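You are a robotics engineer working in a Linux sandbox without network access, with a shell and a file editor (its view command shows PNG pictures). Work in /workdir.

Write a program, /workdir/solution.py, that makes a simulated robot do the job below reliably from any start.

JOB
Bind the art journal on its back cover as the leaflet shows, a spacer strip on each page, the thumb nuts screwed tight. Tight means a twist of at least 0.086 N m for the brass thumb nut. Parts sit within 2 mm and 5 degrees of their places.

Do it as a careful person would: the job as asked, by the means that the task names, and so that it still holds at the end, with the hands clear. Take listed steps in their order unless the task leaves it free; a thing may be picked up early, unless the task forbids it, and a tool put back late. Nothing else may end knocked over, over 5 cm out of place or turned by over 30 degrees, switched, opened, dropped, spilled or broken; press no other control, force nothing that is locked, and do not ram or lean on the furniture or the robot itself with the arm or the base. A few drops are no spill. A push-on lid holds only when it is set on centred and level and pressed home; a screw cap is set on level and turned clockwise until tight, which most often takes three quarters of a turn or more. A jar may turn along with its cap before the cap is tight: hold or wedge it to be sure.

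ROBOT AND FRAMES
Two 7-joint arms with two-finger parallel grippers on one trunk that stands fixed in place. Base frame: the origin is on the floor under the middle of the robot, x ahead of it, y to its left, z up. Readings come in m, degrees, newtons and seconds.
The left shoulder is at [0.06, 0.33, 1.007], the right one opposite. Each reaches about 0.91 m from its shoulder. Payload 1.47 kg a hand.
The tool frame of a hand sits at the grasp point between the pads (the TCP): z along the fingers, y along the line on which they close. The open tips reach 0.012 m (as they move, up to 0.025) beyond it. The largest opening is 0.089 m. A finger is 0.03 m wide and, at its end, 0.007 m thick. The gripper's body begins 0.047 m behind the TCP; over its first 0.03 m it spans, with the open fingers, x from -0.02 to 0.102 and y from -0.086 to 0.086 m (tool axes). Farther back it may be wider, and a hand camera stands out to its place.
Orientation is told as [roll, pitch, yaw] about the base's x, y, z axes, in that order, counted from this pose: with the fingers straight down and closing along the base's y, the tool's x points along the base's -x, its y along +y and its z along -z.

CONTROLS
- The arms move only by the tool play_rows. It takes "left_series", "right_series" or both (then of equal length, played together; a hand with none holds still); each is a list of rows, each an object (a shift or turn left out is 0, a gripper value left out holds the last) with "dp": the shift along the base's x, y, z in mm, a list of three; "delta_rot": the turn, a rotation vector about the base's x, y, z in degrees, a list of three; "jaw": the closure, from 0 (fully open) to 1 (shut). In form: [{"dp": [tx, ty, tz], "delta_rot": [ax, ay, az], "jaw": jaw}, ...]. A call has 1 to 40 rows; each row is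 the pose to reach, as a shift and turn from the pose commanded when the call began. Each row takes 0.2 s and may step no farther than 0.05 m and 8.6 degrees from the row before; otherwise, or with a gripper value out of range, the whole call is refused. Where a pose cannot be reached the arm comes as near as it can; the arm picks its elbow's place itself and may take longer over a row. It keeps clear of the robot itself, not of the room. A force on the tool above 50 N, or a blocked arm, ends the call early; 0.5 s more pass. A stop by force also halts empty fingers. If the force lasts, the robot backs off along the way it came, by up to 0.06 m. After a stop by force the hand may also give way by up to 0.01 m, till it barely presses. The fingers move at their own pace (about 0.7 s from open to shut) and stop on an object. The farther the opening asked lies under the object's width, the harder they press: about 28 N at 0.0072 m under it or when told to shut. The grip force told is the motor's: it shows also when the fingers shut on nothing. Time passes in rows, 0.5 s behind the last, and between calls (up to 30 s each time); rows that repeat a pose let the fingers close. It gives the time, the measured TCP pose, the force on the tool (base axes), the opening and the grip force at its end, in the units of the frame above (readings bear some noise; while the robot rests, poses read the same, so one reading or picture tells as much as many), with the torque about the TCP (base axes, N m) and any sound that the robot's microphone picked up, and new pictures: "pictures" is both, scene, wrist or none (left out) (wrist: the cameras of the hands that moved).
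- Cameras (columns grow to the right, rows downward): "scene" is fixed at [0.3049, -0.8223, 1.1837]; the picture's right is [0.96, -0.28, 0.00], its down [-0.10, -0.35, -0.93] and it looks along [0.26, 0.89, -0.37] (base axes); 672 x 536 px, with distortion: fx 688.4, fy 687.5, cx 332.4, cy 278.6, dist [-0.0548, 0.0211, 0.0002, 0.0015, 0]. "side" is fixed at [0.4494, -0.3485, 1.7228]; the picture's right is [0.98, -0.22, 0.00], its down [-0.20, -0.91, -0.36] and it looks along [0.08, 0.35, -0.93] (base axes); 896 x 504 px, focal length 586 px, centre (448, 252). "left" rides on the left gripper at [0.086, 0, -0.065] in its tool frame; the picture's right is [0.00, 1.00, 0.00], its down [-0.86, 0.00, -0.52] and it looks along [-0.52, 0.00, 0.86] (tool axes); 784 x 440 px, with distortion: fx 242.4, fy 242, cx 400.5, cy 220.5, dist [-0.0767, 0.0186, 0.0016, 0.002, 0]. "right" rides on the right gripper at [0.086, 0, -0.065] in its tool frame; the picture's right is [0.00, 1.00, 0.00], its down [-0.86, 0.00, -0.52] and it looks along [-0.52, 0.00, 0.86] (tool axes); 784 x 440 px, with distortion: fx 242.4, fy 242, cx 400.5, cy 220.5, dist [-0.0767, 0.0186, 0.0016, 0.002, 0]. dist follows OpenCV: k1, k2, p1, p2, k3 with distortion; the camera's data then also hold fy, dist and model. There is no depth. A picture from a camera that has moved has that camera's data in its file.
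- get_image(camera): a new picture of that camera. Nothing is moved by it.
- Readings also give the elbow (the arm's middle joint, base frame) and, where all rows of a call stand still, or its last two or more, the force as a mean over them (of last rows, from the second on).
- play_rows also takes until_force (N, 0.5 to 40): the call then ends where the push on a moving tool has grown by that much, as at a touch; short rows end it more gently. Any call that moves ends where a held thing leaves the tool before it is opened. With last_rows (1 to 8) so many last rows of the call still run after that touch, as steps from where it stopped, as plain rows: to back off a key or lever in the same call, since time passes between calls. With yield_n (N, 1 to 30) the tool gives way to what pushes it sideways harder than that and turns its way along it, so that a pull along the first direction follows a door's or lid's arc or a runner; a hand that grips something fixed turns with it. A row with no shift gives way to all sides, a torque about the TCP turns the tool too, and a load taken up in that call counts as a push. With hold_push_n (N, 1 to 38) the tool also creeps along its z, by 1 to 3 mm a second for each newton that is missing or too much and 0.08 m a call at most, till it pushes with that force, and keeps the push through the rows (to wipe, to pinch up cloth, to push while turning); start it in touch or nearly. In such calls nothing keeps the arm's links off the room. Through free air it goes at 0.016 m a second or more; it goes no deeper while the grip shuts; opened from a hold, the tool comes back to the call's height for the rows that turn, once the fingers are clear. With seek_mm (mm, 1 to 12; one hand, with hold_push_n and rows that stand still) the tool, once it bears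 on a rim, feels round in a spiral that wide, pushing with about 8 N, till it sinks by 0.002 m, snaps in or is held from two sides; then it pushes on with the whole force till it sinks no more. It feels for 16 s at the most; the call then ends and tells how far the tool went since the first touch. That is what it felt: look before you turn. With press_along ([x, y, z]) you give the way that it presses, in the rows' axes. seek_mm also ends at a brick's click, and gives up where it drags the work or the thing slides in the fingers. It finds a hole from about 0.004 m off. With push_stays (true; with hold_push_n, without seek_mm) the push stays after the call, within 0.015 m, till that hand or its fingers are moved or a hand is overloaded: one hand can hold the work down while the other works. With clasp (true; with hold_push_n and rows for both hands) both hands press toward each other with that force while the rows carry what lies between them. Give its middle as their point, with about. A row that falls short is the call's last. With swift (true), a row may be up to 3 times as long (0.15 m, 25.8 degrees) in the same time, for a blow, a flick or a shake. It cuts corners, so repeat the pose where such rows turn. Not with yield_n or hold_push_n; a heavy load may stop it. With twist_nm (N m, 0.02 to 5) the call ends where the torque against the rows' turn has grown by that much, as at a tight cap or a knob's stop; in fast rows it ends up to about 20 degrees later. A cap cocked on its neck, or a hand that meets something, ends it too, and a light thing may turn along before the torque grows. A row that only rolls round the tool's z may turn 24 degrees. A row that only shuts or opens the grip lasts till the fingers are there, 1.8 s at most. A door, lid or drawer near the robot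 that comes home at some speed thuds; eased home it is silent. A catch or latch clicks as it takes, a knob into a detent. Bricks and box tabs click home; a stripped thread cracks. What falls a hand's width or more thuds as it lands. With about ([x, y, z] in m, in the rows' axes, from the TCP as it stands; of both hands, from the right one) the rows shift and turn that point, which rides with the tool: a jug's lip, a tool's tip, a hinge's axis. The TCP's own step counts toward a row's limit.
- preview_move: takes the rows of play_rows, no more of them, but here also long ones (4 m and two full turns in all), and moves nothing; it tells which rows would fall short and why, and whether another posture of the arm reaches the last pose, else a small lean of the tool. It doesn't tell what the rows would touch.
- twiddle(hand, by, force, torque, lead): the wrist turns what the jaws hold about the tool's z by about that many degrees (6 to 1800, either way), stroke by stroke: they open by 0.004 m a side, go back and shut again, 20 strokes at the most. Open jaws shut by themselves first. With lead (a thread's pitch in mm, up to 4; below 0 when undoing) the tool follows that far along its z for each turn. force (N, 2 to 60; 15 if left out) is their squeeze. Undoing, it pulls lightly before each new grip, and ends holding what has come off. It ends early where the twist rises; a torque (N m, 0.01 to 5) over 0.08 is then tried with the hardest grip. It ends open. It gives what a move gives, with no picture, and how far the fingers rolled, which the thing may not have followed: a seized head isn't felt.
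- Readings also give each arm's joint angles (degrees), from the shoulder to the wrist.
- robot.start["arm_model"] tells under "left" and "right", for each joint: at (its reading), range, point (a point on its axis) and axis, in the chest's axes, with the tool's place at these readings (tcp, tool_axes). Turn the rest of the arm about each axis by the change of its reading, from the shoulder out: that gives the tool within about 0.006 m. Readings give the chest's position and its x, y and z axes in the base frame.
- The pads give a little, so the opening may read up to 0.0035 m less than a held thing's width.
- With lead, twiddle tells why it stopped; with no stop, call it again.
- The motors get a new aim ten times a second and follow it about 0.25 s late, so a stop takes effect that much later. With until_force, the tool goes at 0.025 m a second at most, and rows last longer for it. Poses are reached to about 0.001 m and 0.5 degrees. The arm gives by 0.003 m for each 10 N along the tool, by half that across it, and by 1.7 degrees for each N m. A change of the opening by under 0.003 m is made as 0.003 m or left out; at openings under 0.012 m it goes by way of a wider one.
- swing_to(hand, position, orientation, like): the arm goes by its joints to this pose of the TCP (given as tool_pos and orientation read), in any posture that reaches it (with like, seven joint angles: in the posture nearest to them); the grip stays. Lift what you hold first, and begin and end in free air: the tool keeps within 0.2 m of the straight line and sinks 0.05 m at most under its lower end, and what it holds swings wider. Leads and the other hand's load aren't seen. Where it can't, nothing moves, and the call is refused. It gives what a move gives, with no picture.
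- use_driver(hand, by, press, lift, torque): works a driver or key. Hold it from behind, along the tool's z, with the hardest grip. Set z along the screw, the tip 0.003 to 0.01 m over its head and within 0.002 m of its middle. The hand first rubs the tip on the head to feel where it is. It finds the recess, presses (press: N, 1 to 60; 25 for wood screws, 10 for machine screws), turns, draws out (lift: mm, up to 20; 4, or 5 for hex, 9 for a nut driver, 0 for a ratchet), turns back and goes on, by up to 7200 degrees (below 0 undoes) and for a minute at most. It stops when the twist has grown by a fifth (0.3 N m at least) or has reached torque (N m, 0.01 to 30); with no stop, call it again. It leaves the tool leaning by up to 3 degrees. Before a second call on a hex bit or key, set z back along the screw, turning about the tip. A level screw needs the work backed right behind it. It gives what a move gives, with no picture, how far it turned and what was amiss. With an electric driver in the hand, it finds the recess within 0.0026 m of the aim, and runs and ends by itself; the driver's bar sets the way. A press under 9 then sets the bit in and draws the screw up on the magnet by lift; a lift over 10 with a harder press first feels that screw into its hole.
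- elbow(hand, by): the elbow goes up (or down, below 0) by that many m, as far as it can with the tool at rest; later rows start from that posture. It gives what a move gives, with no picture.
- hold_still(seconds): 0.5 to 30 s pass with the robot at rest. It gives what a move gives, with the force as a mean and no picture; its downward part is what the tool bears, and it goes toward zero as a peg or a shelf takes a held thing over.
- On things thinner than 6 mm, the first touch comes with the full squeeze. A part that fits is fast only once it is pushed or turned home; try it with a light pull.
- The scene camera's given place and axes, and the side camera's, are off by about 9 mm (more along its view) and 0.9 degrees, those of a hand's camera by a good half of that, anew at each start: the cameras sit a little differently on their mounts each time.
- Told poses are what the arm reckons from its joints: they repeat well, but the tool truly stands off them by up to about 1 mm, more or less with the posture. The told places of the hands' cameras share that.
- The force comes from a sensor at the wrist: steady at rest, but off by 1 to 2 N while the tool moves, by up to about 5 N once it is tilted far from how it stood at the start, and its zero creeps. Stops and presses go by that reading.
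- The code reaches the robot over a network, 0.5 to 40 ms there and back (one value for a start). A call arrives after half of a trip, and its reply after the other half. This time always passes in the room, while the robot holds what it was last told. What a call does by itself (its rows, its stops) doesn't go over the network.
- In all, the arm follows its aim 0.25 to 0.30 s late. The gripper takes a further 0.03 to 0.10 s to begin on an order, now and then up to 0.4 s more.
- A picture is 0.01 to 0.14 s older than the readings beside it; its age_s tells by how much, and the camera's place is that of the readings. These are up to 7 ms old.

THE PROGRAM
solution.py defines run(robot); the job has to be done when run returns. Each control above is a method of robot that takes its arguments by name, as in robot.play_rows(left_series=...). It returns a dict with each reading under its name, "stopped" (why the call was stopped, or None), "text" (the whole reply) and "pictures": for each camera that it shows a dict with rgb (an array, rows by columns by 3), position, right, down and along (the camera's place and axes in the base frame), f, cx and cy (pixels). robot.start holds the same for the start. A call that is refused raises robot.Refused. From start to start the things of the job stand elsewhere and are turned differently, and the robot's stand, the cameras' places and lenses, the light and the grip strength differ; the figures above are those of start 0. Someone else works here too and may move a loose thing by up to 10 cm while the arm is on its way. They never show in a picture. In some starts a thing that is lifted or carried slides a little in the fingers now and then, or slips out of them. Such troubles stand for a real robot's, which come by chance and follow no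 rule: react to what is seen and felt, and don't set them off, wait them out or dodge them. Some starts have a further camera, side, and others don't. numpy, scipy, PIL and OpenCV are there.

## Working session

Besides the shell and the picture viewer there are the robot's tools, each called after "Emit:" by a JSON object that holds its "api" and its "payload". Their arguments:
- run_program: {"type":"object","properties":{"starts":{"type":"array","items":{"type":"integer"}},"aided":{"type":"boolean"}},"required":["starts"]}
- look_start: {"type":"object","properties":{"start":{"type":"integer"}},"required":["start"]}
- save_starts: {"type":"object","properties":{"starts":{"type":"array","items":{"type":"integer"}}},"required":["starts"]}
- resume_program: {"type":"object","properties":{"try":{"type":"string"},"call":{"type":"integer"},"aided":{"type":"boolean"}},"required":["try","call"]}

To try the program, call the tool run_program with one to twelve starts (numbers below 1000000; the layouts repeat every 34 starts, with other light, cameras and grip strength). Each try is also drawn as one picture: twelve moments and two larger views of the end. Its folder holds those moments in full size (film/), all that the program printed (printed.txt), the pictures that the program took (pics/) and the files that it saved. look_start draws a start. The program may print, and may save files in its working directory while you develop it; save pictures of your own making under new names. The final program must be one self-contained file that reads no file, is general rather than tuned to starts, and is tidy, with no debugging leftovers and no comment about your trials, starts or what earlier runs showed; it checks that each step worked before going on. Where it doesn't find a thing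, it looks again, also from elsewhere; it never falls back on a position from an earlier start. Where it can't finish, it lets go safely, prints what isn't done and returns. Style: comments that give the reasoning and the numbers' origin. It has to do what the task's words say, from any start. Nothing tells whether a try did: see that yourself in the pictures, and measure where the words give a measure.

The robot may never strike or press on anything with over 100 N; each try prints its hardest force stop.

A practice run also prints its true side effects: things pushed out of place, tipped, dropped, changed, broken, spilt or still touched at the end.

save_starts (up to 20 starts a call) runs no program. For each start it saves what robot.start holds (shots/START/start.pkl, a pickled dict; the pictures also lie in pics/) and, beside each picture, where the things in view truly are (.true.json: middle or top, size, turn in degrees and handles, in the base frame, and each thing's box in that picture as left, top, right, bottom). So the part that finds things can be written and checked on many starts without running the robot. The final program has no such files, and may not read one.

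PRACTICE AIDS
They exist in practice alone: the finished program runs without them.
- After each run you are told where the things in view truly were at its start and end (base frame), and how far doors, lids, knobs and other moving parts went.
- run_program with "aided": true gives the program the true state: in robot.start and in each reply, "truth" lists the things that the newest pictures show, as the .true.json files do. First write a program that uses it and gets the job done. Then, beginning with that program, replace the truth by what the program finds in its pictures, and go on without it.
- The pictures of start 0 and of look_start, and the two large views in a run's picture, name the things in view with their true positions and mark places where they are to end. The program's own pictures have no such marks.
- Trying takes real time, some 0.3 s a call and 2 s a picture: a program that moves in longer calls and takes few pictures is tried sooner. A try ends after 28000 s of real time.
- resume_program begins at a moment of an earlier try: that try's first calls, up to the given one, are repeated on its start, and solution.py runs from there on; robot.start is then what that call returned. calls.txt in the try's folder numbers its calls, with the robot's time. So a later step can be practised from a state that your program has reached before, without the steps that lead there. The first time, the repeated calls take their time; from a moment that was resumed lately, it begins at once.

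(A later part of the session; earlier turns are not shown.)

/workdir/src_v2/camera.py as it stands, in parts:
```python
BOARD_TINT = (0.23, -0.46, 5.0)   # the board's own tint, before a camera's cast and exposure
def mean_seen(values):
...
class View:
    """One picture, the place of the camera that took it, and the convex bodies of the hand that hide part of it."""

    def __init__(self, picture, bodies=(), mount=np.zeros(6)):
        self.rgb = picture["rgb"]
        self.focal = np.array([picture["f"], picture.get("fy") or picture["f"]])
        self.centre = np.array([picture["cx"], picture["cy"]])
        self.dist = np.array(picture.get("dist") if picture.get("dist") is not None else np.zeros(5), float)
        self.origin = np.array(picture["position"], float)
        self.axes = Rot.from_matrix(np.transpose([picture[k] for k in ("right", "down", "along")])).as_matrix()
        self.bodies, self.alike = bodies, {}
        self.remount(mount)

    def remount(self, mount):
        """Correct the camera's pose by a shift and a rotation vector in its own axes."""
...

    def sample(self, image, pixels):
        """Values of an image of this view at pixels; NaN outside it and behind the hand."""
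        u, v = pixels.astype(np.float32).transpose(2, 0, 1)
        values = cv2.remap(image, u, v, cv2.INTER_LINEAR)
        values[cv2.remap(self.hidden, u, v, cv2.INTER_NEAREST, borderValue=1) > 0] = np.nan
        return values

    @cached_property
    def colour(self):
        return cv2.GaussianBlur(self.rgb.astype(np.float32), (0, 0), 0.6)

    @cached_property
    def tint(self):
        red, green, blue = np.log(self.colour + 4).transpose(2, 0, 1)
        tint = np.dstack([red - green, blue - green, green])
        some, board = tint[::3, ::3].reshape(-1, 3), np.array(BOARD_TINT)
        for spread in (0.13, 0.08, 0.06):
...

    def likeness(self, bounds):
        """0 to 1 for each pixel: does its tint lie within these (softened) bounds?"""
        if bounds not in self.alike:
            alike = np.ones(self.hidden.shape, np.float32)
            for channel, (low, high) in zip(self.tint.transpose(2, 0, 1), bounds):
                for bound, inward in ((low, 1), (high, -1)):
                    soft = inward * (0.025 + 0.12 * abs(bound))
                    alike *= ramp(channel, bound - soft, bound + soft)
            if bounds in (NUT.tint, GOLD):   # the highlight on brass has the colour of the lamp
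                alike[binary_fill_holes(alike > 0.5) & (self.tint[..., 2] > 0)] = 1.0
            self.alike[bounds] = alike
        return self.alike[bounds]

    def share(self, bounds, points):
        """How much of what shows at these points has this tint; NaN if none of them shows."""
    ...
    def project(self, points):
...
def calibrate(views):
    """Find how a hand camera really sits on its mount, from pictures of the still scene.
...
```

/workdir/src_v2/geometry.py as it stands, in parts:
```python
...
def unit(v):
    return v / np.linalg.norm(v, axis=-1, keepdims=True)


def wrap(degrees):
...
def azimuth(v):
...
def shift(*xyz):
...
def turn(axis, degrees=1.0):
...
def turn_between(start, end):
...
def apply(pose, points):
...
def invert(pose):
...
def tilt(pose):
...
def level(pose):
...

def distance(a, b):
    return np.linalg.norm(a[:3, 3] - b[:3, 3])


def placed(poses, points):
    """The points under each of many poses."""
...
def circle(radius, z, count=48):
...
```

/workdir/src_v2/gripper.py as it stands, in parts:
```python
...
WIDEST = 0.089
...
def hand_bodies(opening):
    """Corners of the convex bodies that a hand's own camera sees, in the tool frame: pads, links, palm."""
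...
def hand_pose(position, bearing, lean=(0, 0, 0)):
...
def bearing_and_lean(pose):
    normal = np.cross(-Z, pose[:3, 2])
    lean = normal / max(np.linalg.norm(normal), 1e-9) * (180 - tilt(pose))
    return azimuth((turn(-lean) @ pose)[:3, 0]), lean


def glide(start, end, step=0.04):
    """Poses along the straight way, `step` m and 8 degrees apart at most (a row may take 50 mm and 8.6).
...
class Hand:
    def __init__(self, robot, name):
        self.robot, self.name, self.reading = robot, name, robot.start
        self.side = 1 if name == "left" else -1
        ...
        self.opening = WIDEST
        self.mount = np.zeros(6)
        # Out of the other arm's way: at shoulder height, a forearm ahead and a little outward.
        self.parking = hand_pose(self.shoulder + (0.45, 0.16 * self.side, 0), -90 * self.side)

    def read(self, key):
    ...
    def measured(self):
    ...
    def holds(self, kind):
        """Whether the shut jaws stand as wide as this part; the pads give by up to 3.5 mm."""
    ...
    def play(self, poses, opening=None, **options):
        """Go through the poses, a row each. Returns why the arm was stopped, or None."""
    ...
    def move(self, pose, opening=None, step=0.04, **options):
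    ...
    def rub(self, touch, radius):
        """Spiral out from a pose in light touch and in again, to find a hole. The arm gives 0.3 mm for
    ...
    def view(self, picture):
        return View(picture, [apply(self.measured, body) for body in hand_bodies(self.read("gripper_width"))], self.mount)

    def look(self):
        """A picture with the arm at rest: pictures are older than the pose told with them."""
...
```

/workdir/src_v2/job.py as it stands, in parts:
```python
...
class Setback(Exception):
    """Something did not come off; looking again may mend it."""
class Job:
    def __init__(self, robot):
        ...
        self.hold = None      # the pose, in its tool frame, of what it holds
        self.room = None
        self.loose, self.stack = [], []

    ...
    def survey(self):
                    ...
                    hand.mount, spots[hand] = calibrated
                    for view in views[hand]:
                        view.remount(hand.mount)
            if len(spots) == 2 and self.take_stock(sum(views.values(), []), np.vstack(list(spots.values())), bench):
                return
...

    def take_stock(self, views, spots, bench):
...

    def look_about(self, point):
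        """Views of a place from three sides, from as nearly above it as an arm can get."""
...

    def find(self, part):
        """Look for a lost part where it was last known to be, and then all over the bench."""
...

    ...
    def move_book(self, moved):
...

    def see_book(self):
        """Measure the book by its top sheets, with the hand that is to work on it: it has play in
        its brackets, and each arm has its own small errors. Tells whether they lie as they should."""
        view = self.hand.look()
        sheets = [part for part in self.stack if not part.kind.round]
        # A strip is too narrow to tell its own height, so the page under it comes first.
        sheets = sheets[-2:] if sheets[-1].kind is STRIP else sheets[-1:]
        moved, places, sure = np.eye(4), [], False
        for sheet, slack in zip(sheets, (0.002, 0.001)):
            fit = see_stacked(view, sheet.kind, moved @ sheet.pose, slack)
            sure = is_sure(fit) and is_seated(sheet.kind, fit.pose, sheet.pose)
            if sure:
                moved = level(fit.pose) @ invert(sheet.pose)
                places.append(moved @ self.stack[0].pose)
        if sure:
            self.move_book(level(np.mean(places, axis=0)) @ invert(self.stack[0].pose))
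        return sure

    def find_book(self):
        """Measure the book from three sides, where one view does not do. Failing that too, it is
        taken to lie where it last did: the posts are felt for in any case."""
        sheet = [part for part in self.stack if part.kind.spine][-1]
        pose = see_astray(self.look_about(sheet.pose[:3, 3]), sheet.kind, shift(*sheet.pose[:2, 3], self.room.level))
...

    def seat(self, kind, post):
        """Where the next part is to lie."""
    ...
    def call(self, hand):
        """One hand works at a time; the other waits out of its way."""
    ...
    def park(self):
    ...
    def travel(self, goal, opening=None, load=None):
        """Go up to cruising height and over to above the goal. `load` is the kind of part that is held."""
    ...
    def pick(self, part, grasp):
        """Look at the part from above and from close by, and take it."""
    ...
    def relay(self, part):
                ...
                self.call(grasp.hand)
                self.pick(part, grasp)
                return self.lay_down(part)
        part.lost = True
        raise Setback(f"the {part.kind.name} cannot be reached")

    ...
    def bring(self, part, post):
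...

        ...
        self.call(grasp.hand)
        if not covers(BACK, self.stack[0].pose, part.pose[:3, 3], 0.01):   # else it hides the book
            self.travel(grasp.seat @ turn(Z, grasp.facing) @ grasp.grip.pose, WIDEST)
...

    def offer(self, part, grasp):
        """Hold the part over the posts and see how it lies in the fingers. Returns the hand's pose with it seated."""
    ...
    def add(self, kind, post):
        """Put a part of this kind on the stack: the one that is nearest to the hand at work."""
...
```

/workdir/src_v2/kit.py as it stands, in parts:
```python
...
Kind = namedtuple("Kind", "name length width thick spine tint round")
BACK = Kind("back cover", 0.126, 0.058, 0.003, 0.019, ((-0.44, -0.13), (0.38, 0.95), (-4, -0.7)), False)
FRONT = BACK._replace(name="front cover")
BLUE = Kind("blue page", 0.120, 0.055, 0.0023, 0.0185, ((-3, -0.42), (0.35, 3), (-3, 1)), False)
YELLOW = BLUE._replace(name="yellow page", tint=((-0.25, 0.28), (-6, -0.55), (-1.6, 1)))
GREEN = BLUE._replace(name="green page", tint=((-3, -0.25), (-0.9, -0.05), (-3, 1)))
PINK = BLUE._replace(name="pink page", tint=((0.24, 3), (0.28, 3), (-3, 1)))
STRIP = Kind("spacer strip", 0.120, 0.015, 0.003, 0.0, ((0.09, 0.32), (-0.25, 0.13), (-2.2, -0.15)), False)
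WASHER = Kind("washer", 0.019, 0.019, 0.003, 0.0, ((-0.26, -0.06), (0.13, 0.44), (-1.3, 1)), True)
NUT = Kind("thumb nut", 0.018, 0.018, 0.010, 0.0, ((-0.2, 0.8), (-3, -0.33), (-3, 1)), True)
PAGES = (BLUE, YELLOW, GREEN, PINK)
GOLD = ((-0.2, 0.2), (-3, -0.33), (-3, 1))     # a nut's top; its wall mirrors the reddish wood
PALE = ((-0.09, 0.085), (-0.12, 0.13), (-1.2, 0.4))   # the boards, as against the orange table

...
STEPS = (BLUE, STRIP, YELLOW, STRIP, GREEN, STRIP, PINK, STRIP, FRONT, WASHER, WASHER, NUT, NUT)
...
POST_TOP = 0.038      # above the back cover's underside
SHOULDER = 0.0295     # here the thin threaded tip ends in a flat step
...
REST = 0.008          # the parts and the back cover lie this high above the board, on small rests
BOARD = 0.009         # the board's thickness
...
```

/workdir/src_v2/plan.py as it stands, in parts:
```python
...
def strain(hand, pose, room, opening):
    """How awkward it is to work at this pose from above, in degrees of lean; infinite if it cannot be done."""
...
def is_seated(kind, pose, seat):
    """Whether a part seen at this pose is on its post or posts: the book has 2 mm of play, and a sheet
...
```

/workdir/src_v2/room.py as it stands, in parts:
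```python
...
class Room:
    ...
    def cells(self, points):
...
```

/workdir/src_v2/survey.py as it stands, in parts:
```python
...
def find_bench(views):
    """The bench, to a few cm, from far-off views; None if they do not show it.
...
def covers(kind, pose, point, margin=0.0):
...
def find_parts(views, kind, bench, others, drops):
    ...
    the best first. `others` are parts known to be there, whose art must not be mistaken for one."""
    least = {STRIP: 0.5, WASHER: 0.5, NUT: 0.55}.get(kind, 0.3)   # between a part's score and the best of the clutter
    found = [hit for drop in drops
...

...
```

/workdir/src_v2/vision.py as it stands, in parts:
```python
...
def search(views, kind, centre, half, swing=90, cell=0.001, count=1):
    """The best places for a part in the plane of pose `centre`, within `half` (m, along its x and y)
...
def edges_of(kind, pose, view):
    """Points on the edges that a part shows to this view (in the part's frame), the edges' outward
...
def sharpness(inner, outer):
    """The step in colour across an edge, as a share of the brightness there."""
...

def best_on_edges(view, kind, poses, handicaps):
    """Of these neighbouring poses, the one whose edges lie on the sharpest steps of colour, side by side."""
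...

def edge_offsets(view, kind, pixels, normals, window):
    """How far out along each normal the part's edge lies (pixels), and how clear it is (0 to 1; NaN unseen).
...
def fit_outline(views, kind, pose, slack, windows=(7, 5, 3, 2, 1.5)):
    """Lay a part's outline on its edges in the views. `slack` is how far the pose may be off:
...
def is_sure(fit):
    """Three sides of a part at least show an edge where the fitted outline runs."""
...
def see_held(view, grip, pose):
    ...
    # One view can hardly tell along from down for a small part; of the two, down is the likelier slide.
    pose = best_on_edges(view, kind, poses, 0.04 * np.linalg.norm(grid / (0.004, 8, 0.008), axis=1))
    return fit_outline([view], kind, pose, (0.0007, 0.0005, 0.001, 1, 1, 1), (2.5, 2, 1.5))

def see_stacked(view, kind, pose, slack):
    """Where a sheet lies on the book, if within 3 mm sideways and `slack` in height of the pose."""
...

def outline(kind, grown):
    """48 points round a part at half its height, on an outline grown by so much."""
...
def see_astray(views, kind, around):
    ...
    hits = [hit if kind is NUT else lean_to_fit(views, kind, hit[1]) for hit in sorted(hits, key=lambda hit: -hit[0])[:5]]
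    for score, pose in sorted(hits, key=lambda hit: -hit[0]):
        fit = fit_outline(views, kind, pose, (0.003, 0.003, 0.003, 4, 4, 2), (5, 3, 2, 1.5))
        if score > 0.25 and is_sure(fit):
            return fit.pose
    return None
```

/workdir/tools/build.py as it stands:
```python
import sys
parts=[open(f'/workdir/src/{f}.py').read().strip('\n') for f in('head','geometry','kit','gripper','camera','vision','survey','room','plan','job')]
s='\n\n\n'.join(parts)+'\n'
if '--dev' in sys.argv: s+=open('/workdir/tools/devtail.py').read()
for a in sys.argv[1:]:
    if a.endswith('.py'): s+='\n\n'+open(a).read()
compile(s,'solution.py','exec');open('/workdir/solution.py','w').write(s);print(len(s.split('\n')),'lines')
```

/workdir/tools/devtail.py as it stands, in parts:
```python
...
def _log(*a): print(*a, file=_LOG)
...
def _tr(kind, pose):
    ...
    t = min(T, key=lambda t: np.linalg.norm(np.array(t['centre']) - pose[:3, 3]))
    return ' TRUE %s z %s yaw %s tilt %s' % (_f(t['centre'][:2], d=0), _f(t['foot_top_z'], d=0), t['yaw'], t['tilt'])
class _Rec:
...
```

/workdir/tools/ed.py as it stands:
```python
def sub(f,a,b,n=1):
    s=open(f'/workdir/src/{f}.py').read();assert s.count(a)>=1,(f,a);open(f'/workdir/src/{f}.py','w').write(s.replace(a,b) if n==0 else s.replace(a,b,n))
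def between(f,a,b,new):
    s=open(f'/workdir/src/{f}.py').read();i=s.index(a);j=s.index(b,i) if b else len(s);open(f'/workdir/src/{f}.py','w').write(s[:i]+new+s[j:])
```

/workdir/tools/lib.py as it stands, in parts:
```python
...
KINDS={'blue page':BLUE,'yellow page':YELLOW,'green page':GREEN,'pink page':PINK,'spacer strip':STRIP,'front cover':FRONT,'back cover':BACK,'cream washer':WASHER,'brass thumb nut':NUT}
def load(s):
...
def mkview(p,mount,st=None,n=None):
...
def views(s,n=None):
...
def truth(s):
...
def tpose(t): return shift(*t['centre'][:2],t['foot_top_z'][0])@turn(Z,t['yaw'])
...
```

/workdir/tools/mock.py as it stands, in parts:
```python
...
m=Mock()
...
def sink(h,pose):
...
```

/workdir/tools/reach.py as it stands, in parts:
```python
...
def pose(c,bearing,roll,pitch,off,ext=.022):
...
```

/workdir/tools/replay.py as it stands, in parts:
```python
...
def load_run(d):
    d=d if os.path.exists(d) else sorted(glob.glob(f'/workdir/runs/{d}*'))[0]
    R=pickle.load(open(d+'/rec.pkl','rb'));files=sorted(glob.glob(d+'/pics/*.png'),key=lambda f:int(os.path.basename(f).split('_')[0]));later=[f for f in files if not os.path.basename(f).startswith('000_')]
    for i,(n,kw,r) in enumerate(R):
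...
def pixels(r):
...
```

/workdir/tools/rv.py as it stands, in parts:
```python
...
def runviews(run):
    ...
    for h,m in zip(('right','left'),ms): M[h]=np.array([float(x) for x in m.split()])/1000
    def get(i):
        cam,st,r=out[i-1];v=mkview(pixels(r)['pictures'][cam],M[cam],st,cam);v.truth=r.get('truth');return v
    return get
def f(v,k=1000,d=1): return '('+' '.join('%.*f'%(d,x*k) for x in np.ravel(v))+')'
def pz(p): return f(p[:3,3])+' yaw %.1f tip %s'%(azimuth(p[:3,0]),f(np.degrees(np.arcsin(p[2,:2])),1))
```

```bash
cd /workdir && cat > /tmp/e1.py <<'E'
exec(open('/workdir/tools/ed.py').read())
sub('geometry',"    return v / np.linalg.norm(v, axis=-1, keepdims=True)","    return v / np.maximum(np.linalg.norm(v, axis=-1, keepdims=True), 1e-12)")
sub('gripper',"    normal = np.cross(-Z, pose[:3, 2])\n    lean = normal / max(np.linalg.norm(normal), 1e-9) * (180 - tilt(pose))","    lean = unit(np.cross(-Z, pose[:3, 2])) * (180 - tilt(pose))")
sub('camera',"def __init__(self, picture, bodies=(), mount=np.zeros(6)):","def __init__(self, picture, bodies=(), mount=np.zeros(6), board=None):")
sub('camera',"        self.bodies, self.alike = bodies, {}\n","        self.bodies, self.board, self.alike = bodies, board, {}\n")
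between('camera',"    @cached_property\n    def tint(self):","    def likeness",'''    def raw_tint(self):
        red, green, blue = np.log(self.colour + 4).transpose(2, 0, 1)
        return np.dstack([red - green, blue - green, green])

    def find_board_tint(self):
        """How the lit board shows in this picture: the commonest tint near the board's own."""
        some, board = self.raw_tint()[::3, ::3].reshape(-1, 3), np.array(BOARD_TINT)
        for spread in (0.13, 0.08, 0.06):
            alike = some[np.hypot(some[:, 0] - board[0], (some[:, 1] - board[1]) / 1.5) < spread]
            if len(alike) > 50:
                board = np.median(alike[alike[:, 2] >= np.percentile(alike[:, 2], 70)], axis=0)
        return board

    @cached_property
    def tint(self):
        """The tint against the board's. Shade is lit by the warm room, so it is redder and less blue; that is taken out."""
        tint = self.raw_tint() - (self.find_board_tint() if self.board is None else self.board)
        return (tint + tint[..., 2:].clip(-1.5, 0) * (0.07, -0.1, 0)).astype(np.float32)

''')
sub('gripper',"        self.mount = np.zeros(6)\n","        self.mount, self.board_tint = np.zeros(6), None\n")
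sub('gripper',"        return View(picture, [apply(self.measured, body) for body in hand_bodies(self.read(\"gripper_width\"))], self.mount)","        bodies = [apply(self.measured, body) for body in hand_bodies(self.read(\"gripper_width\"))]\n        return View(picture, bodies, self.mount, self.board_tint)")
sub('job',"""                    for view in views[hand]:
                        view.remount(hand.mount)
""","""                    hand.board_tint = np.median([view.find_board_tint() for view in views[hand]], axis=0)
                    for view in views[hand]:
                        view.remount(hand.mount)
                        view.board = hand.board_tint
""")
E
python3 /tmp/e1.py
python3 - <<'E'
s=open('/workdir/tools/rv.py').read()
s=s.replace("""    def get(i):
        cam,st,r=out[i-1];v=mkview(pixels(r)['pictures'][cam],M[cam],st,cam);v.truth=r.get('truth');return v
""","""    Bd={}
    def get(i):
        cam,st,r=out[i-1];v=mkview(pixels(r)['pictures'][cam],M[cam],st,cam);v.truth=r.get('truth');v.board=Bd.get(cam);return v
    V=[get(i) for i in range(1,13)]
    for c in('left','right'): Bd[c]=np.median([v.find_board_tint() for v in V if v.cam==c],axis=0)
    get.n=len(out)
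""")
open('/workdir/tools/rv.py','w').write(s)
E
cat > tools/tints.py <<'E'
exec(open('/workdir/tools/rv.py').read())
D={}
for d in sorted(glob.glob('/workdir/runs/01[124]_*')):
    if not os.path.exists(d+'/rec.pkl'): continue
    run=os.path.basename(d)
    try: g=runviews(run)
    except Exception as e: print(run,e);continue
    for i in list(range(1,13))+list(range(13,min(g.n,70),2)):
        v=g(i)
        if not v.truth: continue
        R=v.tint;T=v.truth
        def put(k,pts):
            S=v.sample(R,v.project(pts)[None])[0];S=S[~np.isnan(S[:,0])];D.setdefault(k,[]).append(np.c_[S,np.full(len(S),int(run.split('start')[1]))])
        for t in T:
            k=KINDS.get(t['name'])
            if not k or t['tilt']%180 or t['foot_top_z'][0]>.7585 or np.linalg.norm(v.origin[:2]-t['centre'][:2])>.2: continue
            P=tpose(t)
            if k is STRIP:
                put('strip',apply(P,np.array([(x,0,.003) for x in(-.052,-.03,-.015,0,.015,.03,.052)])))
                put('board',apply(P,np.array([(x,y,-.008) for x in(-.03,0,.03) for y in(-.022,.022)])))
            elif k is WASHER:
                put('washer',apply(P,circle(.0063,.003,8)));put('board',apply(P,circle(.02,-.008,6)))
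            elif k is NUT: put('nut',apply(P,circle(.005,.01,6)))
            elif k is BACK:
                if i<13: put('back',apply(P,np.array([(x,y,.003) for x in(-.025,0,.025) for y in(-.015,0,.015)])));put('table',apply(shift(*P[:2,3],.74),np.array([(-.152,y,0) for y in np.linspace(-.2,.2,9)])))
            else: put(k.name,apply(P,np.array([(x,y,.0023) for x in(-.025,-.01,0,.01,.025) for y in(-.0235,.0235)])))
pickle.dump({k:np.vstack(v) for k,v in D.items()},open('/workdir/view/tints.pkl','wb'))
for k,v in D.items():
    v=np.vstack(v);print('%-12s'%k,len(v),*[f(np.percentile(v[:,c],[2,10,50,90,98]),1,2) for c in range(3)])
E
time python3 tools/tints.py
```

```text
011_start13 'left'
011_start14 'left'
011_start2 'left'
011_start3 'left'
011_start39 'left'
011_start4 'left'
011_start48 'left'
011_start5 'left'
011_start6 'left'
011_start7 'left'
strip        4082 (0.11 0.12 0.13 0.14 0.15) (-0.07 -0.05 -0.02 0.01 0.02) (-0.87 -0.69 -0.46 -0.35 -0.29)
board        4952 (-0.02 -0.00 0.02 0.09 0.12) (-0.16 -0.07 -0.00 0.03 0.06) (-0.69 -0.42 -0.18 -0.03 0.07)
yellow page  950 (-0.22 -0.15 -0.05 -0.03 -0.02) (-2.11 -1.78 -1.43 -0.87 -0.48) (-0.42 -0.15 0.12 0.28 0.37)
washer       1738 (-0.22 -0.20 -0.13 -0.11 -0.10) (0.19 0.20 0.23 0.26 0.34) (-0.03 0.09 0.23 0.35 0.42)
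back         581 (-0.40 -0.38 -0.36 -0.35 -0.33) (0.72 0.74 0.77 0.80 0.82) (-1.44 -1.33 -1.22 -1.12 -1.05)
table        424 (0.08 0.09 0.11 0.12 0.14) (-0.19 -0.17 -0.13 -0.06 -0.01) (-0.45 -0.36 -0.23 -0.13 -0.08)
front cover  743 (-0.93 -0.78 -0.36 -0.31 -0.24) (0.32 0.70 0.80 1.27 1.39) (-1.80 -1.44 -1.18 -0.72 -0.53)
nut          2148 (-0.22 -0.16 0.09 0.12 0.15) (-0.85 -0.77 -0.66 -0.03 0.27) (-0.94 -0.70 -0.37 0.31 0.47)
blue page    996 (-0.99 -0.91 -0.79 -0.35 -0.23) (0.50 0.58 1.16 1.25 1.30) (-1.17 -0.99 -0.69 -0.12 0.02)
pink page    1186 (0.32 0.40 0.47 0.65 0.86) (0.54 0.57 0.62 0.76 0.91) (-1.28 -0.91 -0.58 -0.31 -0.22)
green page   800 (-1.03 -1.01 -0.73 -0.26 -0.18) (-0.52 -0.49 -0.32 0.12 0.17) (-0.48 -0.24 -0.05 0.19 0.26)
real	0m14.323s
user	0m13.579s
sys	0m0.714s
```

```bash
cd /workdir && cat > /tmp/e2.py <<'E'
exec(open('/workdir/tools/ed.py').read())
sub('kit',"((-0.44, -0.13), (0.38, 0.95), (-4, -0.7))","((-0.52, -0.21), (0.5, 1.05), (-4, -0.7))")
sub('kit',"((-3, -0.42), (0.35, 3), (-3, 1))","((-3, -0.5), (0.42, 3), (-3, 1))")
sub('kit',"((0.24, 3), (0.28, 3), (-3, 1))","((0.2, 3), (0.33, 3), (-3, 1))")
sub('kit',"((0.09, 0.32), (-0.25, 0.13), (-2.2, -0.15))","((0.075, 0.25), (-0.09, 0.13), (-2.2, -0.15))")
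sub('kit',"((-0.26, -0.06), (0.13, 0.44), (-1.3, 1))","((-0.28, -0.055), (0.11, 0.45), (-1.3, 1))")
sub('kit',"((-0.2, 0.8), (-3, -0.33), (-3, 1))","((-0.25, 0.8), (-3, -0.3), (-3, 1))")
sub('kit',"GOLD = ((-0.2, 0.2), (-3, -0.33), (-3, 1)) ","GOLD = ((-0.22, 0.18), (-3, -0.3), (-3, 1))")
sub('kit',"((-0.09, 0.085), (-0.12, 0.13), (-1.2, 0.4))","((-0.08, 0.065), (-0.11, 0.12), (-1.2, 0.4))")
E
python3 /tmp/e2.py
cat > tools/surveytest.py <<'E'
exec(open('/workdir/tools/rv.py').read())
from multiprocessing import Pool
def one(d):
    run=os.path.basename(d)
    try: g=runviews(run)
    except Exception as e: return None
    R=load_run(run);start=pixels(R[0][2])
    class Rb: pass
    rb=Rb();rb.start=start;job=Job(rb)
    V0=[View(start['pictures'][n]) for n in('scene','side') if n in start['pictures']]+[h.view(start['pictures'][h.name]) for h in job.hands]
    bench=find_bench(V0);V=[g(i) for i in range(1,13)];T=truth(int(run.split('start')[1]))
    cf=f'/tmp/spots_{run}.pkl'
    if not os.path.exists(cf): pickle.dump(np.vstack([calibrate([v for v in V if v.cam==c])[1] for c in('right','left')]),open(cf,'wb'))
    spots=pickle.load(open(cf,'rb'))
    B=[t for t in T if t['name']=='back cover'][0]
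    out=run+(' nobench' if bench is None else ' b%.0f'%(1000*np.linalg.norm(bench[:2,3]-B['centre'][:2])))
    if bench is None: bench=shift(*B['centre'][:2],.757)
    ok=job.take_stock(V,spots,bench);out+=' %s'%ok
    err={}
    for p in job.stack+job.loose:
        e=min(np.linalg.norm(p.pose[:2,3]-t['centre'][:2]) for t in T if KINDS.get(t['name']) is p.kind);err[p.kind.name[:3]]=max(err.get(p.kind.name[:3],0),e)
    out+=' err '+' '.join('%s%.1f'%(k,1000*e) for k,e in err.items())
    bb=job.stack[0].pose@turn(Z,90 if abs(wrap(azimuth(job.stack[0].pose[:3,0])+90))<90 else -90)
    for kind in(STRIP,WASHER,NUT):
        hits=sorted([h for dr in((REST,REST+BOARD) if kind is NUT else(0,)) for h in search(V,kind,bb@shift(0,0,-dr)@turn(Z,-90),(.42,.25),cell=.002,count=12)],key=lambda h:-h[0])
        mine=[p for p in job.loose if p.kind is kind]
        good=[max(s for s,q in hits if distance(level(q),p.pose)<.012) for p in mine]
        bad=[s for s,q in hits if not any(covers(p.kind,p.pose,q[:3,3],.004) for p in job.stack+job.loose) and (kind is not NUT or mean_seen([v.share(GOLD,apply(q,circle(.005,.01))) for v in V])>.3)]
        out+=' | %.2f/%.2f'%(min(good),max(bad+[0]))
    if ok: 
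        G=job.room.ground;c=job.room.cells(np.array([[B['centre'][0]-.022+dx,B['centre'][1]+dy,0] for dx,dy in((-.11,.3),(-.11,-.3),(-.11,0),(-.13,0),(-.13,.2),(0,.325),(0,-.325))]))
        out+=' '+''.join('B' if G[y,x]>job.room.level-.012 else 't' for x,y in c)
    return out
for o in Pool(2).imap(one,[d for d in sorted(glob.glob('/workdir/runs/01[2456]_*')) if os.path.exists(d+'/rec.pkl')]):
    if o: print(o)
E
time OMP_NUM_THREADS=1 python3 tools/surveytest.py
```

```text
012_start0 b2 True err bac0.5 blu0.3 spa0.6 yel0.9 gre0.4 pin0.1 fro1.2 was0.7 thu1.0 | 0.78/0.24 | 0.80/0.44 | 0.72/0.00 BBBtttt
012_start1 b3 True err bac1.1 blu0.7 spa1.6 yel0.8 gre0.2 pin0.4 fro1.6 was0.4 thu2.2 | 0.80/0.21 | 0.83/0.44 | 0.81/0.24 BBBtttt
012_start19 b9 True err bac0.4 blu0.2 spa0.7 yel0.9 gre0.4 pin0.2 fro1.2 was0.8 thu0.5 | 0.75/0.24 | 0.80/0.42 | 0.70/0.29 BBBtttt
012_start22 nobench True err bac0.4 blu1.1 spa1.2 yel0.4 gre1.0 pin0.9 fro0.2 was0.9 thu1.0 | 0.73/0.21 | 0.83/0.41 | 0.82/0.00 BBBttttmultiprocessing.pool.RemoteTraceback: 
"""
Traceback (most recent call last):
  File "/workdir/tools/surveytest.py", line 15, in one
    B=[t for t in T if t['name']=='back cover'][0]
      ~~~~~~~~~~~~~~~~~~~~~~~~~~~~~~~~~~~~~~~~~^^^
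IndexError: list index out of range
"""

The above exception was the direct cause of the following exception:

Traceback (most recent call last):
  File "/workdir/tools/surveytest.py", line 34, in <module>
    for o in Pool(2).imap(one,[d for d in sorted(glob.glob('/workdir/runs/01[2456]_*')) if os.path.exists(d+'/rec.pkl')]):
             ~~~~~~~~~~~~^^^^^^^^^^^^^^^^^^^^^^^^^^^^^^^^^^^^^^^^^^^^^^^^^^^^^^^^^^^^^^^^^^^^^^^^^^^^^^^^^^^^^^^^^^^^^^^^
IndexError: list index out of range

real	0m25.076s
user	0m47.415s
sys	0m1.671s
```

```bash
cd /workdir && sed -i "s/T=truth(int(run.split('start')\[1\]))/T=[t for v in V for t in v.truth]/" tools/surveytest.py && time OMP_NUM_THREADS=1 python3 tools/surveytest.py 2>&1 | cut -c1-170
cat > tools/benchtest.py <<'E'
exec(open('/workdir/tools/lib.py').read())
from multiprocessing import Pool
def one(s):
    start=pickle.load(open(f'/workdir/shots/{s}/start.pkl','rb'))
    class Rb: pass
    rb=Rb();rb.start=start;job=Job(rb)
    V0=[View(start['pictures'][n]) for n in('scene','side') if n in start['pictures']]+[h.view(start['pictures'][h.name]) for h in job.hands]
    bench=find_bench(V0);B=[t for t in truth(s) if t['name']=='back cover']
    return '%d%s:%s'%(s,'s'*('side' in start['pictures']),'NONE' if bench is None else '?' if not B else '%.0f'%(1000*np.linalg.norm(bench[:2,3]-B[0]['centre'][:2])))
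print(*Pool(2).map(one,range(34)))
E
OMP_NUM_THREADS=1 python3 tools/benchtest.py
```

```text
012_start0 b2 True err bac0.5 blu0.3 spa0.6 yel0.9 gre0.4 pin0.1 fro1.2 was0.7 thu1.0 | 0.78/0.24 | 0.80/0.44 | 0.72/0.00 BBBtttt
012_start1 b3 True err bac1.1 blu0.7 spa1.6 yel0.8 gre0.2 pin0.4 fro1.6 was0.4 thu2.2 | 0.80/0.21 | 0.83/0.44 | 0.81/0.24 BBBtttt
012_start19 b9 True err bac0.4 blu0.2 spa0.7 yel0.9 gre0.4 pin0.2 fro1.2 was0.8 thu0.5 | 0.75/0.24 | 0.80/0.42 | 0.70/0.29 BBBtttt
012_start22 nobench True err bac0.4 blu1.1 spa1.2 yel0.4 gre1.0 pin0.9 fro0.2 was0.9 thu1.0 | 0.73/0.21 | 0.83/0.41 | 0.82/0.00 BBBtttt
012_start5 b14 True err bac1.2 blu0.9 spa1.5 yel0.3 gre1.9 pin1.3 fro0.2 was0.4 thu1.6 | 0.79/0.23 | 0.77/0.42 | 0.72/0.22 BBBtttt
012_start6 b4 True err bac0.9 blu0.0 spa1.0 yel0.2 gre0.2 pin0.3 fro0.3 was0.7 thu1.0 | 0.80/0.28 | 0.80/0.43 | 0.84/0.00 BBBtttt
014_start11 b9 True err bac2.0 blu1.1 spa2.0 yel2.3 gre2.0 pin1.6 fro2.9 was2.3 thu1.6 | 0.78/0.20 | 0.81/0.42 | 0.90/0.00 BBBtttt
014_start17 b15 True err bac1.4 blu0.5 spa1.1 yel1.7 gre0.6 pin0.5 fro2.3 was1.3 thu2.5 | 0.76/0.32 | 0.77/0.39 | 0.69/0.31 BBBtttt
014_start19 b9 True err bac0.4 blu0.1 spa0.7 yel0.9 gre0.2 pin0.1 fro1.1 was0.9 thu0.9 | 0.73/0.25 | 0.79/0.43 | 0.68/0.29 BBBtttt
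014_start22 nobench True err bac0.4 blu0.6 spa1.3 yel0.5 gre0.8 pin0.7 fro0.2 was0.9 thu0.7 | 0.74/0.21 | 0.84/0.39 | 0.82/0.30 BBBtttt
014_start23 b6 True err bac0.6 blu0.8 spa0.8 yel0.2 gre1.0 pin0.7 fro0.2 was0.5 thu0.7 | 0.80/0.30 | 0.79/0.42 | 0.93/0.31 BBBtttt
014_start5 b14 True err bac0.7 blu1.1 spa1.5 yel0.3 gre1.4 pin1.1 fro0.5 was0.4 thu1.2 | 0.78/0.23 | 0.79/0.40 | 0.76/0.00 BBBtttt
014_start6 b4 True err bac0.6 blu0.3 spa0.5 yel0.5 gre0.3 pin0.2 fro0.5 was0.5 thu0.5 | 0.82/0.30 | 0.80/0.42 | 0.84/0.00 BBBtttt
014_start8 b14 True err bac1.8 blu0.2 spa1.6 yel1.5 gre0.8 pin0.4 fro2.0 was1.1 thu1.2 | 0.79/0.24 | 0.81/0.38 | 0.89/0.00 BBBtttt
0s:2 1s:3 2s:? 3s:6 4s:10 5s:? 6s:4 7s:5 8s:? 9s:9 10s:4 11s:9 12s:5 13s:5 14s:6 15s:? 16s:? 17s:? 18s:9 19s:9 20s:6 21s:5 22s:NONE 23s:? 24s:? 25s:6 26s:12 27s:? 28s:2 29s:9 30s:8 31s:7 32s:6 33s:18
real	1m12.304s
user	2m17.726s
sys	0m2.780s
```

```bash
cd /workdir && cat > /tmp/e3.py <<'E'
exec(open('/workdir/tools/ed.py').read())
sub('survey',"{STRIP: 0.5, WASHER: 0.5, NUT: 0.55}","{STRIP: 0.5, WASHER: 0.6, NUT: 0.5}")
between('vision',"def best_on_edges(","def edge_offsets",'''def best_on_edges(views, kind, poses, handicaps):
    """Of these neighbouring poses, the one whose edges lie on the sharpest steps of colour, side by side."""
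    scores = []
    for view in views:
        points, normals, sides = edges_of(kind, poses[np.argmin(handicaps)], view)
        pixels = view.project(placed(poses, points))
        sharp = np.nan_to_num(sharpness(*(view.sample(view.colour, pixels + k * normals) for k in (-0.7, 0.7))), nan=0.02)
        scores += [(sharp / (sharp + 0.12))[:, sides == side].mean(axis=1) for side in np.unique(sides)]
    return poses[np.argmax(np.mean(scores, axis=0) - handicaps)]


''')
sub('vision',"pose = best_on_edges(view, kind, poses, 0.04","pose = best_on_edges([view], kind, poses, 0.04")
between('vision',"def see_stacked(","def outline(",'''def see_stacked(views, kind, pose, slack):
    """Where a sheet lies on the book, if within 3 mm sideways and `slack` in height of the pose."""
    aside = np.arange(-0.003, 0.0031, 0.0005)
    grid = np.array(list(product(aside, aside, np.linspace(-slack, slack, 5), (-1, 0, 1))))
    poses = np.array([pose @ shift(x, y, z) @ turn(Z, yaw) for x, y, z, yaw in grid])
    pose = best_on_edges(views, kind, poses, 0.02 * np.linalg.norm(grid / (0.003, 0.003, slack, 2), axis=1))
    return fit_outline(views, kind, pose, (0.001, 0.001, slack / 2, 0.7, 0.3, 1), (2.5, 2, 1.5))


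def shows(views, kind, fit):
    """Whether the part is there: its edges where they were fitted, and its tint within them."""
    inside = apply(fit.pose, outline(kind, -0.003))
    return is_sure(fit) and mean_seen([view.share(kind.tint, inside) for view in views]) > 0.3


def see_near(views, kind, pose):
    """The part, if it lies about where this pose says; else None."""
    place = search(views, kind, pose, (max(kind.length / 4, 0.008), 0.008), swing=9)[0][1]
    fits = [fit_outline(views, kind, guess, (0.003, 0.003, 0.002, 0.7, 0.7, 2)) for guess in (pose, place)]
    fits = [fit for fit in fits if shows(views, kind, fit)]
    return max(fits, key=lambda fit: np.nanmean(fit.support)).pose if fits else None


''')
between('vision',"    for score, pose in sorted(hits, key=lambda hit: -hit[0]):\n        fit = fit_outline(views, kind, pose, (0.003, 0.003, 0.003, 4",None,'''    for score, pose in sorted(hits, key=lambda hit: -hit[0]):
        fit = fit_outline(views, kind, pose, (0.003, 0.003, 0.003, 4, 4, 2), (5, 3, 2, 1.5))
        # Across a narrow part a tilt hardly shows, so it is taken to lie flat unless that fits clearly worse.
        tips = 0.1 if kind.round else 4
        flat = level(fit.pose) if kind.round else unrolled(fit.pose)
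        flat = fit_outline(views, kind, flat, (0.002, 0.002, 0.002, 0.1, tips, 2), (3, 2, 1.5))
        if kind.width < 0.02 and np.nanmean(flat.support) > np.nanmean(fit.support) - 0.12:
            fit = flat
        if score > 0.25 and is_sure(fit):
            return fit.pose
    return None
''')
sub('geometry','def distance(a, b):','''def unrolled(pose):
    """The pose turned about its x until its y is level."""
    return pose @ turn(X, -np.degrees(np.arctan2(pose[2, 1], pose[2, 2])))


def distance(a, b):''')
between('job',"    def look_about(self, point):","    def find(self",'''    def look_at(self, point, bearing, height):
        """A view of a place, from as nearly above it as the arm at work can get."""
        hand = self.hand
        easy = apply(self.room.bench, np.array([-0.12, 0.15 * hand.side, height]))
        poses = [hand_pose(place, bearing) for place in np.linspace((*point[:2], easy[2]), easy, 30)]
        self.travel(next((pose for pose in poses if np.isfinite(strain(hand, pose, self.room, WIDEST))), poses[-1]), WIDEST)
        return hand.look()

    def look_about(self, point):
        """Views of a place from three sides."""
        across = apply(invert(self.room.bench), point)[1]
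        self.call(self.hand if self.hand and across * self.hand.side > -0.06 else self.hands[int(across > 0)])
        return [self.look_at(point, bearing, 0.09) for bearing in np.copysign(90, self.hand.bearing) * np.array([1, 0, -1])]

''')
between('job',"    def see_book(self):","    def find_book",'''    def see_book(self):
        """Measure the book by its top sheets, with the hand that is to work on it: it has play in
        its brackets, and each arm has its own small errors. Tells whether they lie as they should.
        One view confuses farther with lower, so there are two, about a quarter turn apart."""
        hand = self.hand
        views = [hand.look(), self.look_at(self.stack[0].pose[:3, 3], 0 if abs(hand.bearing) > 45 else -90 * hand.side, 0.07)]
        sheets = [part for part in self.stack if not part.kind.round]
        # A strip is too narrow to tell its own height, so the page under it comes first.
        sheets = sheets[-2:] if sheets[-1].kind is STRIP else sheets[-1:]
        moved, places, sure = np.eye(4), [], False
        for sheet, slack in zip(sheets, (0.002, 0.001)):
            fit = see_stacked(views, sheet.kind, moved @ sheet.pose, slack)
            sure = shows(views, sheet.kind, fit) and is_seated(sheet.kind, fit.pose, sheet.pose)
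            if sure:
                moved = level(fit.pose) @ invert(sheet.pose)
                places.append(moved @ self.stack[0].pose)
        if sure:
            self.move_book(level(np.mean(places, axis=0)) @ invert(self.stack[0].pose))
        self.book_seen_by = hand if sure else None
        return sure

''')
sub('job',"        self.room = None\n","        self.book_seen_by = None   # the hand that has measured the book since it was last touched\n        self.room = None\n")
sub('job',"        if not covers(BACK, self.stack[0].pose, part.pose[:3, 3], 0.01):   # else it hides the book","        hides_book = covers(BACK, self.stack[0].pose, part.pose[:3, 3], 0.01)\n        if self.book_seen_by is not grasp.hand and not hides_book:")
sub('job',"        self.pick(part, grasp)\n        (self.set_on","        self.pick(part, grasp)\n        self.book_seen_by = None\n        (self.set_on")
E
python3 /tmp/e3.py
cat > tools/x4.py <<'E'
# shoulder strategies
_rs = np.random.default_rng(int(_tm.time() * 1000) % 100000)
def _at(base, x, y, z, yaw=0.0):
    p = turn(Z, yaw) @ base; p[:3, 3] = base[:3, 3] + np.array([x, y, z]) / 1000; return p
def _sp(base, rs, zs, yaws=0.4, w=0.9):
    ph = _rs.uniform(0, 6.28)
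    return [_at(base, r * np.cos(w * i + ph), r * np.sin(w * i + ph), z, yaws * min(1, r) * np.sin(1.45 * i)) for i, (r, z) in enumerate(zip(rs, zs))]
def sA(h, b):
    left = h.sink(_at(b, 0, 0, -4))
    if left > 0.002: h.rub(_at(b, 0, 0, -4 + 1000 * left), 0.0014)
def sB(h, b): h.play(_sp(b, np.linspace(.3, 1.4, 36), np.linspace(1, -2.5, 36), .35), until_force=8)
def sC(h, b):
    n = np.arange(40); h.play(_sp(b, np.interp(n, [0, 2, 15, 24, 39], [.6, 1.9, 1.7, .4, .6]), np.interp(n, [0, 18, 26, 39], [2.5, 2.2, 0, -2.5]), .3, .75), until_force=8)
def sD(h, b):
    n = np.arange(40); h.play(_sp(b, np.interp(n, [0, 2, 39], [.7, 2.3, .3]), np.interp(n, [0, 6, 30, 39], [1.5, -.5, -1.3, -2.5]), .5), until_force=9)
def sE(h, b):
    left = h.sink(_at(b, 0, 0, -4))
    if left > 0.002: h.play([h.aim] * 2, hold_push_n=2, seek_mm=2, press_along=[0, 0, -1]); h.aim = h.measured; h.readings_taken = 1
def sF(h, b):
    n = np.arange(40); h.move(_at(b, 0, 0, 1)); h.play(_sp(b, np.interp(n, [0, 20, 39], [.3, 2.0, .2]), n * 0 + 1., .5), hold_push_n=2.5, press_along=[0, 0, -1]); h.aim = h.measured; h.readings_taken = 1
def sG(h, b):
    t = shift(b[:3, 3]) @ turn(X, 1.8) @ shift(-b[:3, 3]) @ b
    h.play(_sp(t, np.interp(np.arange(40), [0, 15, 39], [.3, 1.4, 1.0]), np.linspace(2, -3.3, 40), .5), until_force=8)
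def sH(h, b):
    h.play([_at(b, x, y, z, w) for x, y, z, w in zip(1.9 * np.sin(np.arange(40) * 1.05), 1.9 * np.sin(np.arange(40) * .39), np.interp(np.arange(40), [0, 4, 32, 39], [1, -.5, -1.6, -2.5]), .5 * np.sin(np.arange(40) * 1.45))], until_force=9)
_S = dict(A=sA, B=sB, C=sC, D=sD, G=sG, H=sH, F=sF, E=sE)
_thread = Job.thread
def _xthread(job, part, grasp):
    h = job.hand
    seated = job.offer(part, grasp)
    tips, sh = job.stack[0].pose[2, 3] - grasp.seat[2, 3] + np.array([POST_TOP, SHOULDER])
    for dx, dy in ((0, 0), (0, 2), (0, -2), (1.7, 1), (-1.7, -1), (1.7, -1), (-1.7, 1)):
        h.move(_at(seated, dx, dy, 1000 * tips + 3), step=0.01)
        left = h.sink(_at(seated, dx, dy, 1000 * sh - 4))
        _log('XT', dx, dy, '%.1f' % (1000 * left))
        if left < 0.008: break
    else: raise Setback('no tips')
    z = 1000 * (sh - 0.004 + left) if left > 0.002 else 1000 * sh
    ref = _at(seated, dx, dy, z); zs = [z]
    def passed(b):
        now = h.measured[2, 3] - b[2, 3]
        if now < -0.003: return True
        return h.sink(_at(b, 0, 0, -4)) < 0.0017
    def once(k, b):
        h.move(_at(b, 0, 0, 2.5), step=0.004); t0 = h.reading['time']; _S[k](h, b); ok = passed(b)
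        return ok, h.reading['time'] - t0
    t_end = h.reading['time'] + 430; order = list(_S); i = _rs.integers(8); first = True
    while h.reading['time'] < t_end and h.holds(part.kind):
        k = 'B' if first else order[i % 8]; i += 1
        r, a = _rs.uniform(.7, 1.2) * (not first), _rs.uniform(0, 6.28)
        b = _at(ref, r * np.cos(a), r * np.sin(a), 0, _rs.uniform(-.5, .5) * (not first)); res = []
        for kk in (k, k, 'D', 'B', 'C', 'H', 'G'):
            ok, dt = once(kk, b); res.append('%s%d' % (kk, ok))
            if ok: break
        _log('XS', part.kind.name[:3], 'first' * first, *res, 'dt %.0f' % dt); first = False
        if not ok: break
        F = h.read('wrist_force'); m = h.measured
        ref = _at(ref, *(1000 * (m[:2, 3] - ref[:2, 3]) + np.clip(0.2 * F[:2], -1, 1) * (np.linalg.norm(F[:2]) > 1.5)), 0, turn_between(ref, m)[2] / 2)
    h.move(_at(ref, 0, 0, 14), step=0.003)
    _thread(job, part, grasp)
Job.thread = _xthread
STEPS_ALL = STEPS
def _run(robot):
    job = Job(robot); job.survey()
    for kind in STEPS[:2]: job.add(kind, 0.0)
    job.park()
E
python3 tools/build.py --dev tools/x4.py; cat tools/mock.py | head -70
```

```text
1606 lines
exec(open('/workdir/tools/lib.py').read());_REPLAY=True
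exec(open('/workdir/tools/devtail.py').read())
info,P=load(0);M=mounts();_,V=views(0)
class Mock:
    class Refused(Exception): pass
    def __init__(s):
        s.start=pickle.load(open('/workdir/shots/0/start.pkl','rb'));s.r={k:v for k,v in s.start.items() if k!='pictures'};s.T={n:toolpose(s.r,n) for n in('left','right')};s.w=0
    def play_rows(s,**kw):
        n='left' if 'left_series' in kw else 'right';T0=s.T[n];prev=T0
        assert 1<=len(kw[n+'_series'])<=40
        for row in kw[n+'_series']:
            T=turn(row['delta_rot'])@T0;T[:3,3]=T0[:3,3]+np.array(row['dp'])/1000
            assert distance(T,prev)<.05 and np.linalg.norm(turn_between(prev,T))<8.6,(distance(T,prev),turn_between(prev,T))
            prev=T
            if 'jaw' in row: s.r[n+'_gripper_width']=max((1-row['jaw'])*.089,s.w if row['jaw']==1 else 0)
        s.T[n]=T;s.r[n+'_tool_pos']=T[:3,3];s.r[n+'_orientation']=Rot.from_matrix((T@TOLD_ZERO)[:3,:3]).as_euler('xyz',degrees=True);s.r['text']=''
        s.r['stopped']='twist' if 'twist_nm' in kw and np.random.rand()<.7 else None
        return dict(s.r)
    def swing_to(s,hand,position,orientation,like):
        s.r[hand+'_tool_pos']=position;s.r[hand+'_orientation']=orientation;s.T[hand]=toolpose(s.r,hand);s.r['stopped']=None;s.r['text']='';return dict(s.r)
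    def hold_still(s,**kw): return dict(s.r)
    def get_image(s,camera): return {'pictures':{camera:s.start['pictures'][camera]}}
m=Mock()
Job.look_round_real=Job.look_round
def lr(self,hand,*a):
    Job.look_round_real(self,hand,*a);return [mkview(p,None) for p in P if p['cam']==hand.name]
Job.look_round=lr
def loc(self,part,views): m.w=as_gripped(part)[0].width
Job.locate=loc;Job.see_book=lambda s:np.random.rand()<.7
see_held=lambda v,g,p:Fit(p,0,0,0,0)
def astray(v,kind,around):
    return around@shift(0,0,.02)@turn(Z,np.random.rand()*360)@turn(X,0 if kind is NUT else 20)
see_astray=astray;spine_side=lambda v,k,p:p
_s=Hand.sink
def sink(h,pose):
    _s(h,pose);who=sys._getframe(1).f_code.co_name
    if who=='press_home': return .006 if h.opening>.02 else .0113
    if who=='set_on': return .006
    if who=='thread': return .04
    if who=='ease_down': return .009 if h.opening==.01 else .002
    return .003
Hand.sink=sink
np.random.seed(1)
run(m)
```

```bash
cd /workdir && python3 - <<'E'
s=open('tools/x4.py').read()
s=s.replace("        h.move(_at(b, 0, 0, 2.5), step=0.004); t0","        h.play(glide(h.aim, shift(0, 0, b[2, 3] + 0.0025 - h.aim[2, 3]) @ h.aim, 0.004) + [_at(b, 0, 0, 2.5)] * 2); t0")
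open('tools/x4.py','w').write(s)
s=open('tools/mock.py').read()
s=s.replace("s.r['text']=''\n        s.r['stopped']='twist'","s.r['text']='';s.r['time']+=.5+.2*len(kw[n+'_series'])\n        s.r['stopped']='twist'")
s=s.replace("np.random.seed(1)","for a in sys.argv[1:]: exec(open(a).read())\nnp.random.seed(1)")
s=s.replace("    return .003\nHand","    return .001\nHand")
open('tools/mock.py','w').write(s)
E
python3 tools/build.py --dev tools/x4.py; timeout 500 python3 tools/mock.py tools/x4.py > /tmp/mock.txt 2>&1; grep -v '^  #\|^    ' /tmp/mock.txt | cut -c1-100 | awk 'NR<14 || /DONE|END|Error|SETB/'
```

```text
1606 lines
== blue page (541.7 210.9 757.3) yaw -89.9 tip (0.0 0.0) left roll 0 pitch 0 off 0 h0 facing 0 cpu 9
XT 0 0 1.0
XS blu first B1 dt 9
XS blu  A1 dt 2
XS blu  B1 dt 9
XS blu  C1 dt 9
XS blu  D1 dt 9
XS blu  G1 dt 8
XS blu  H1 dt 9
XS blu  F1 dt 10
XS blu  E1 dt 2
XS blu  A1 dt 2
XS blu  B1 dt 9
!! SETBACK the blue page does not show flat on the book
DONE blue page 1
DONE spacer strip 2
END cpu 11 wall 9
```

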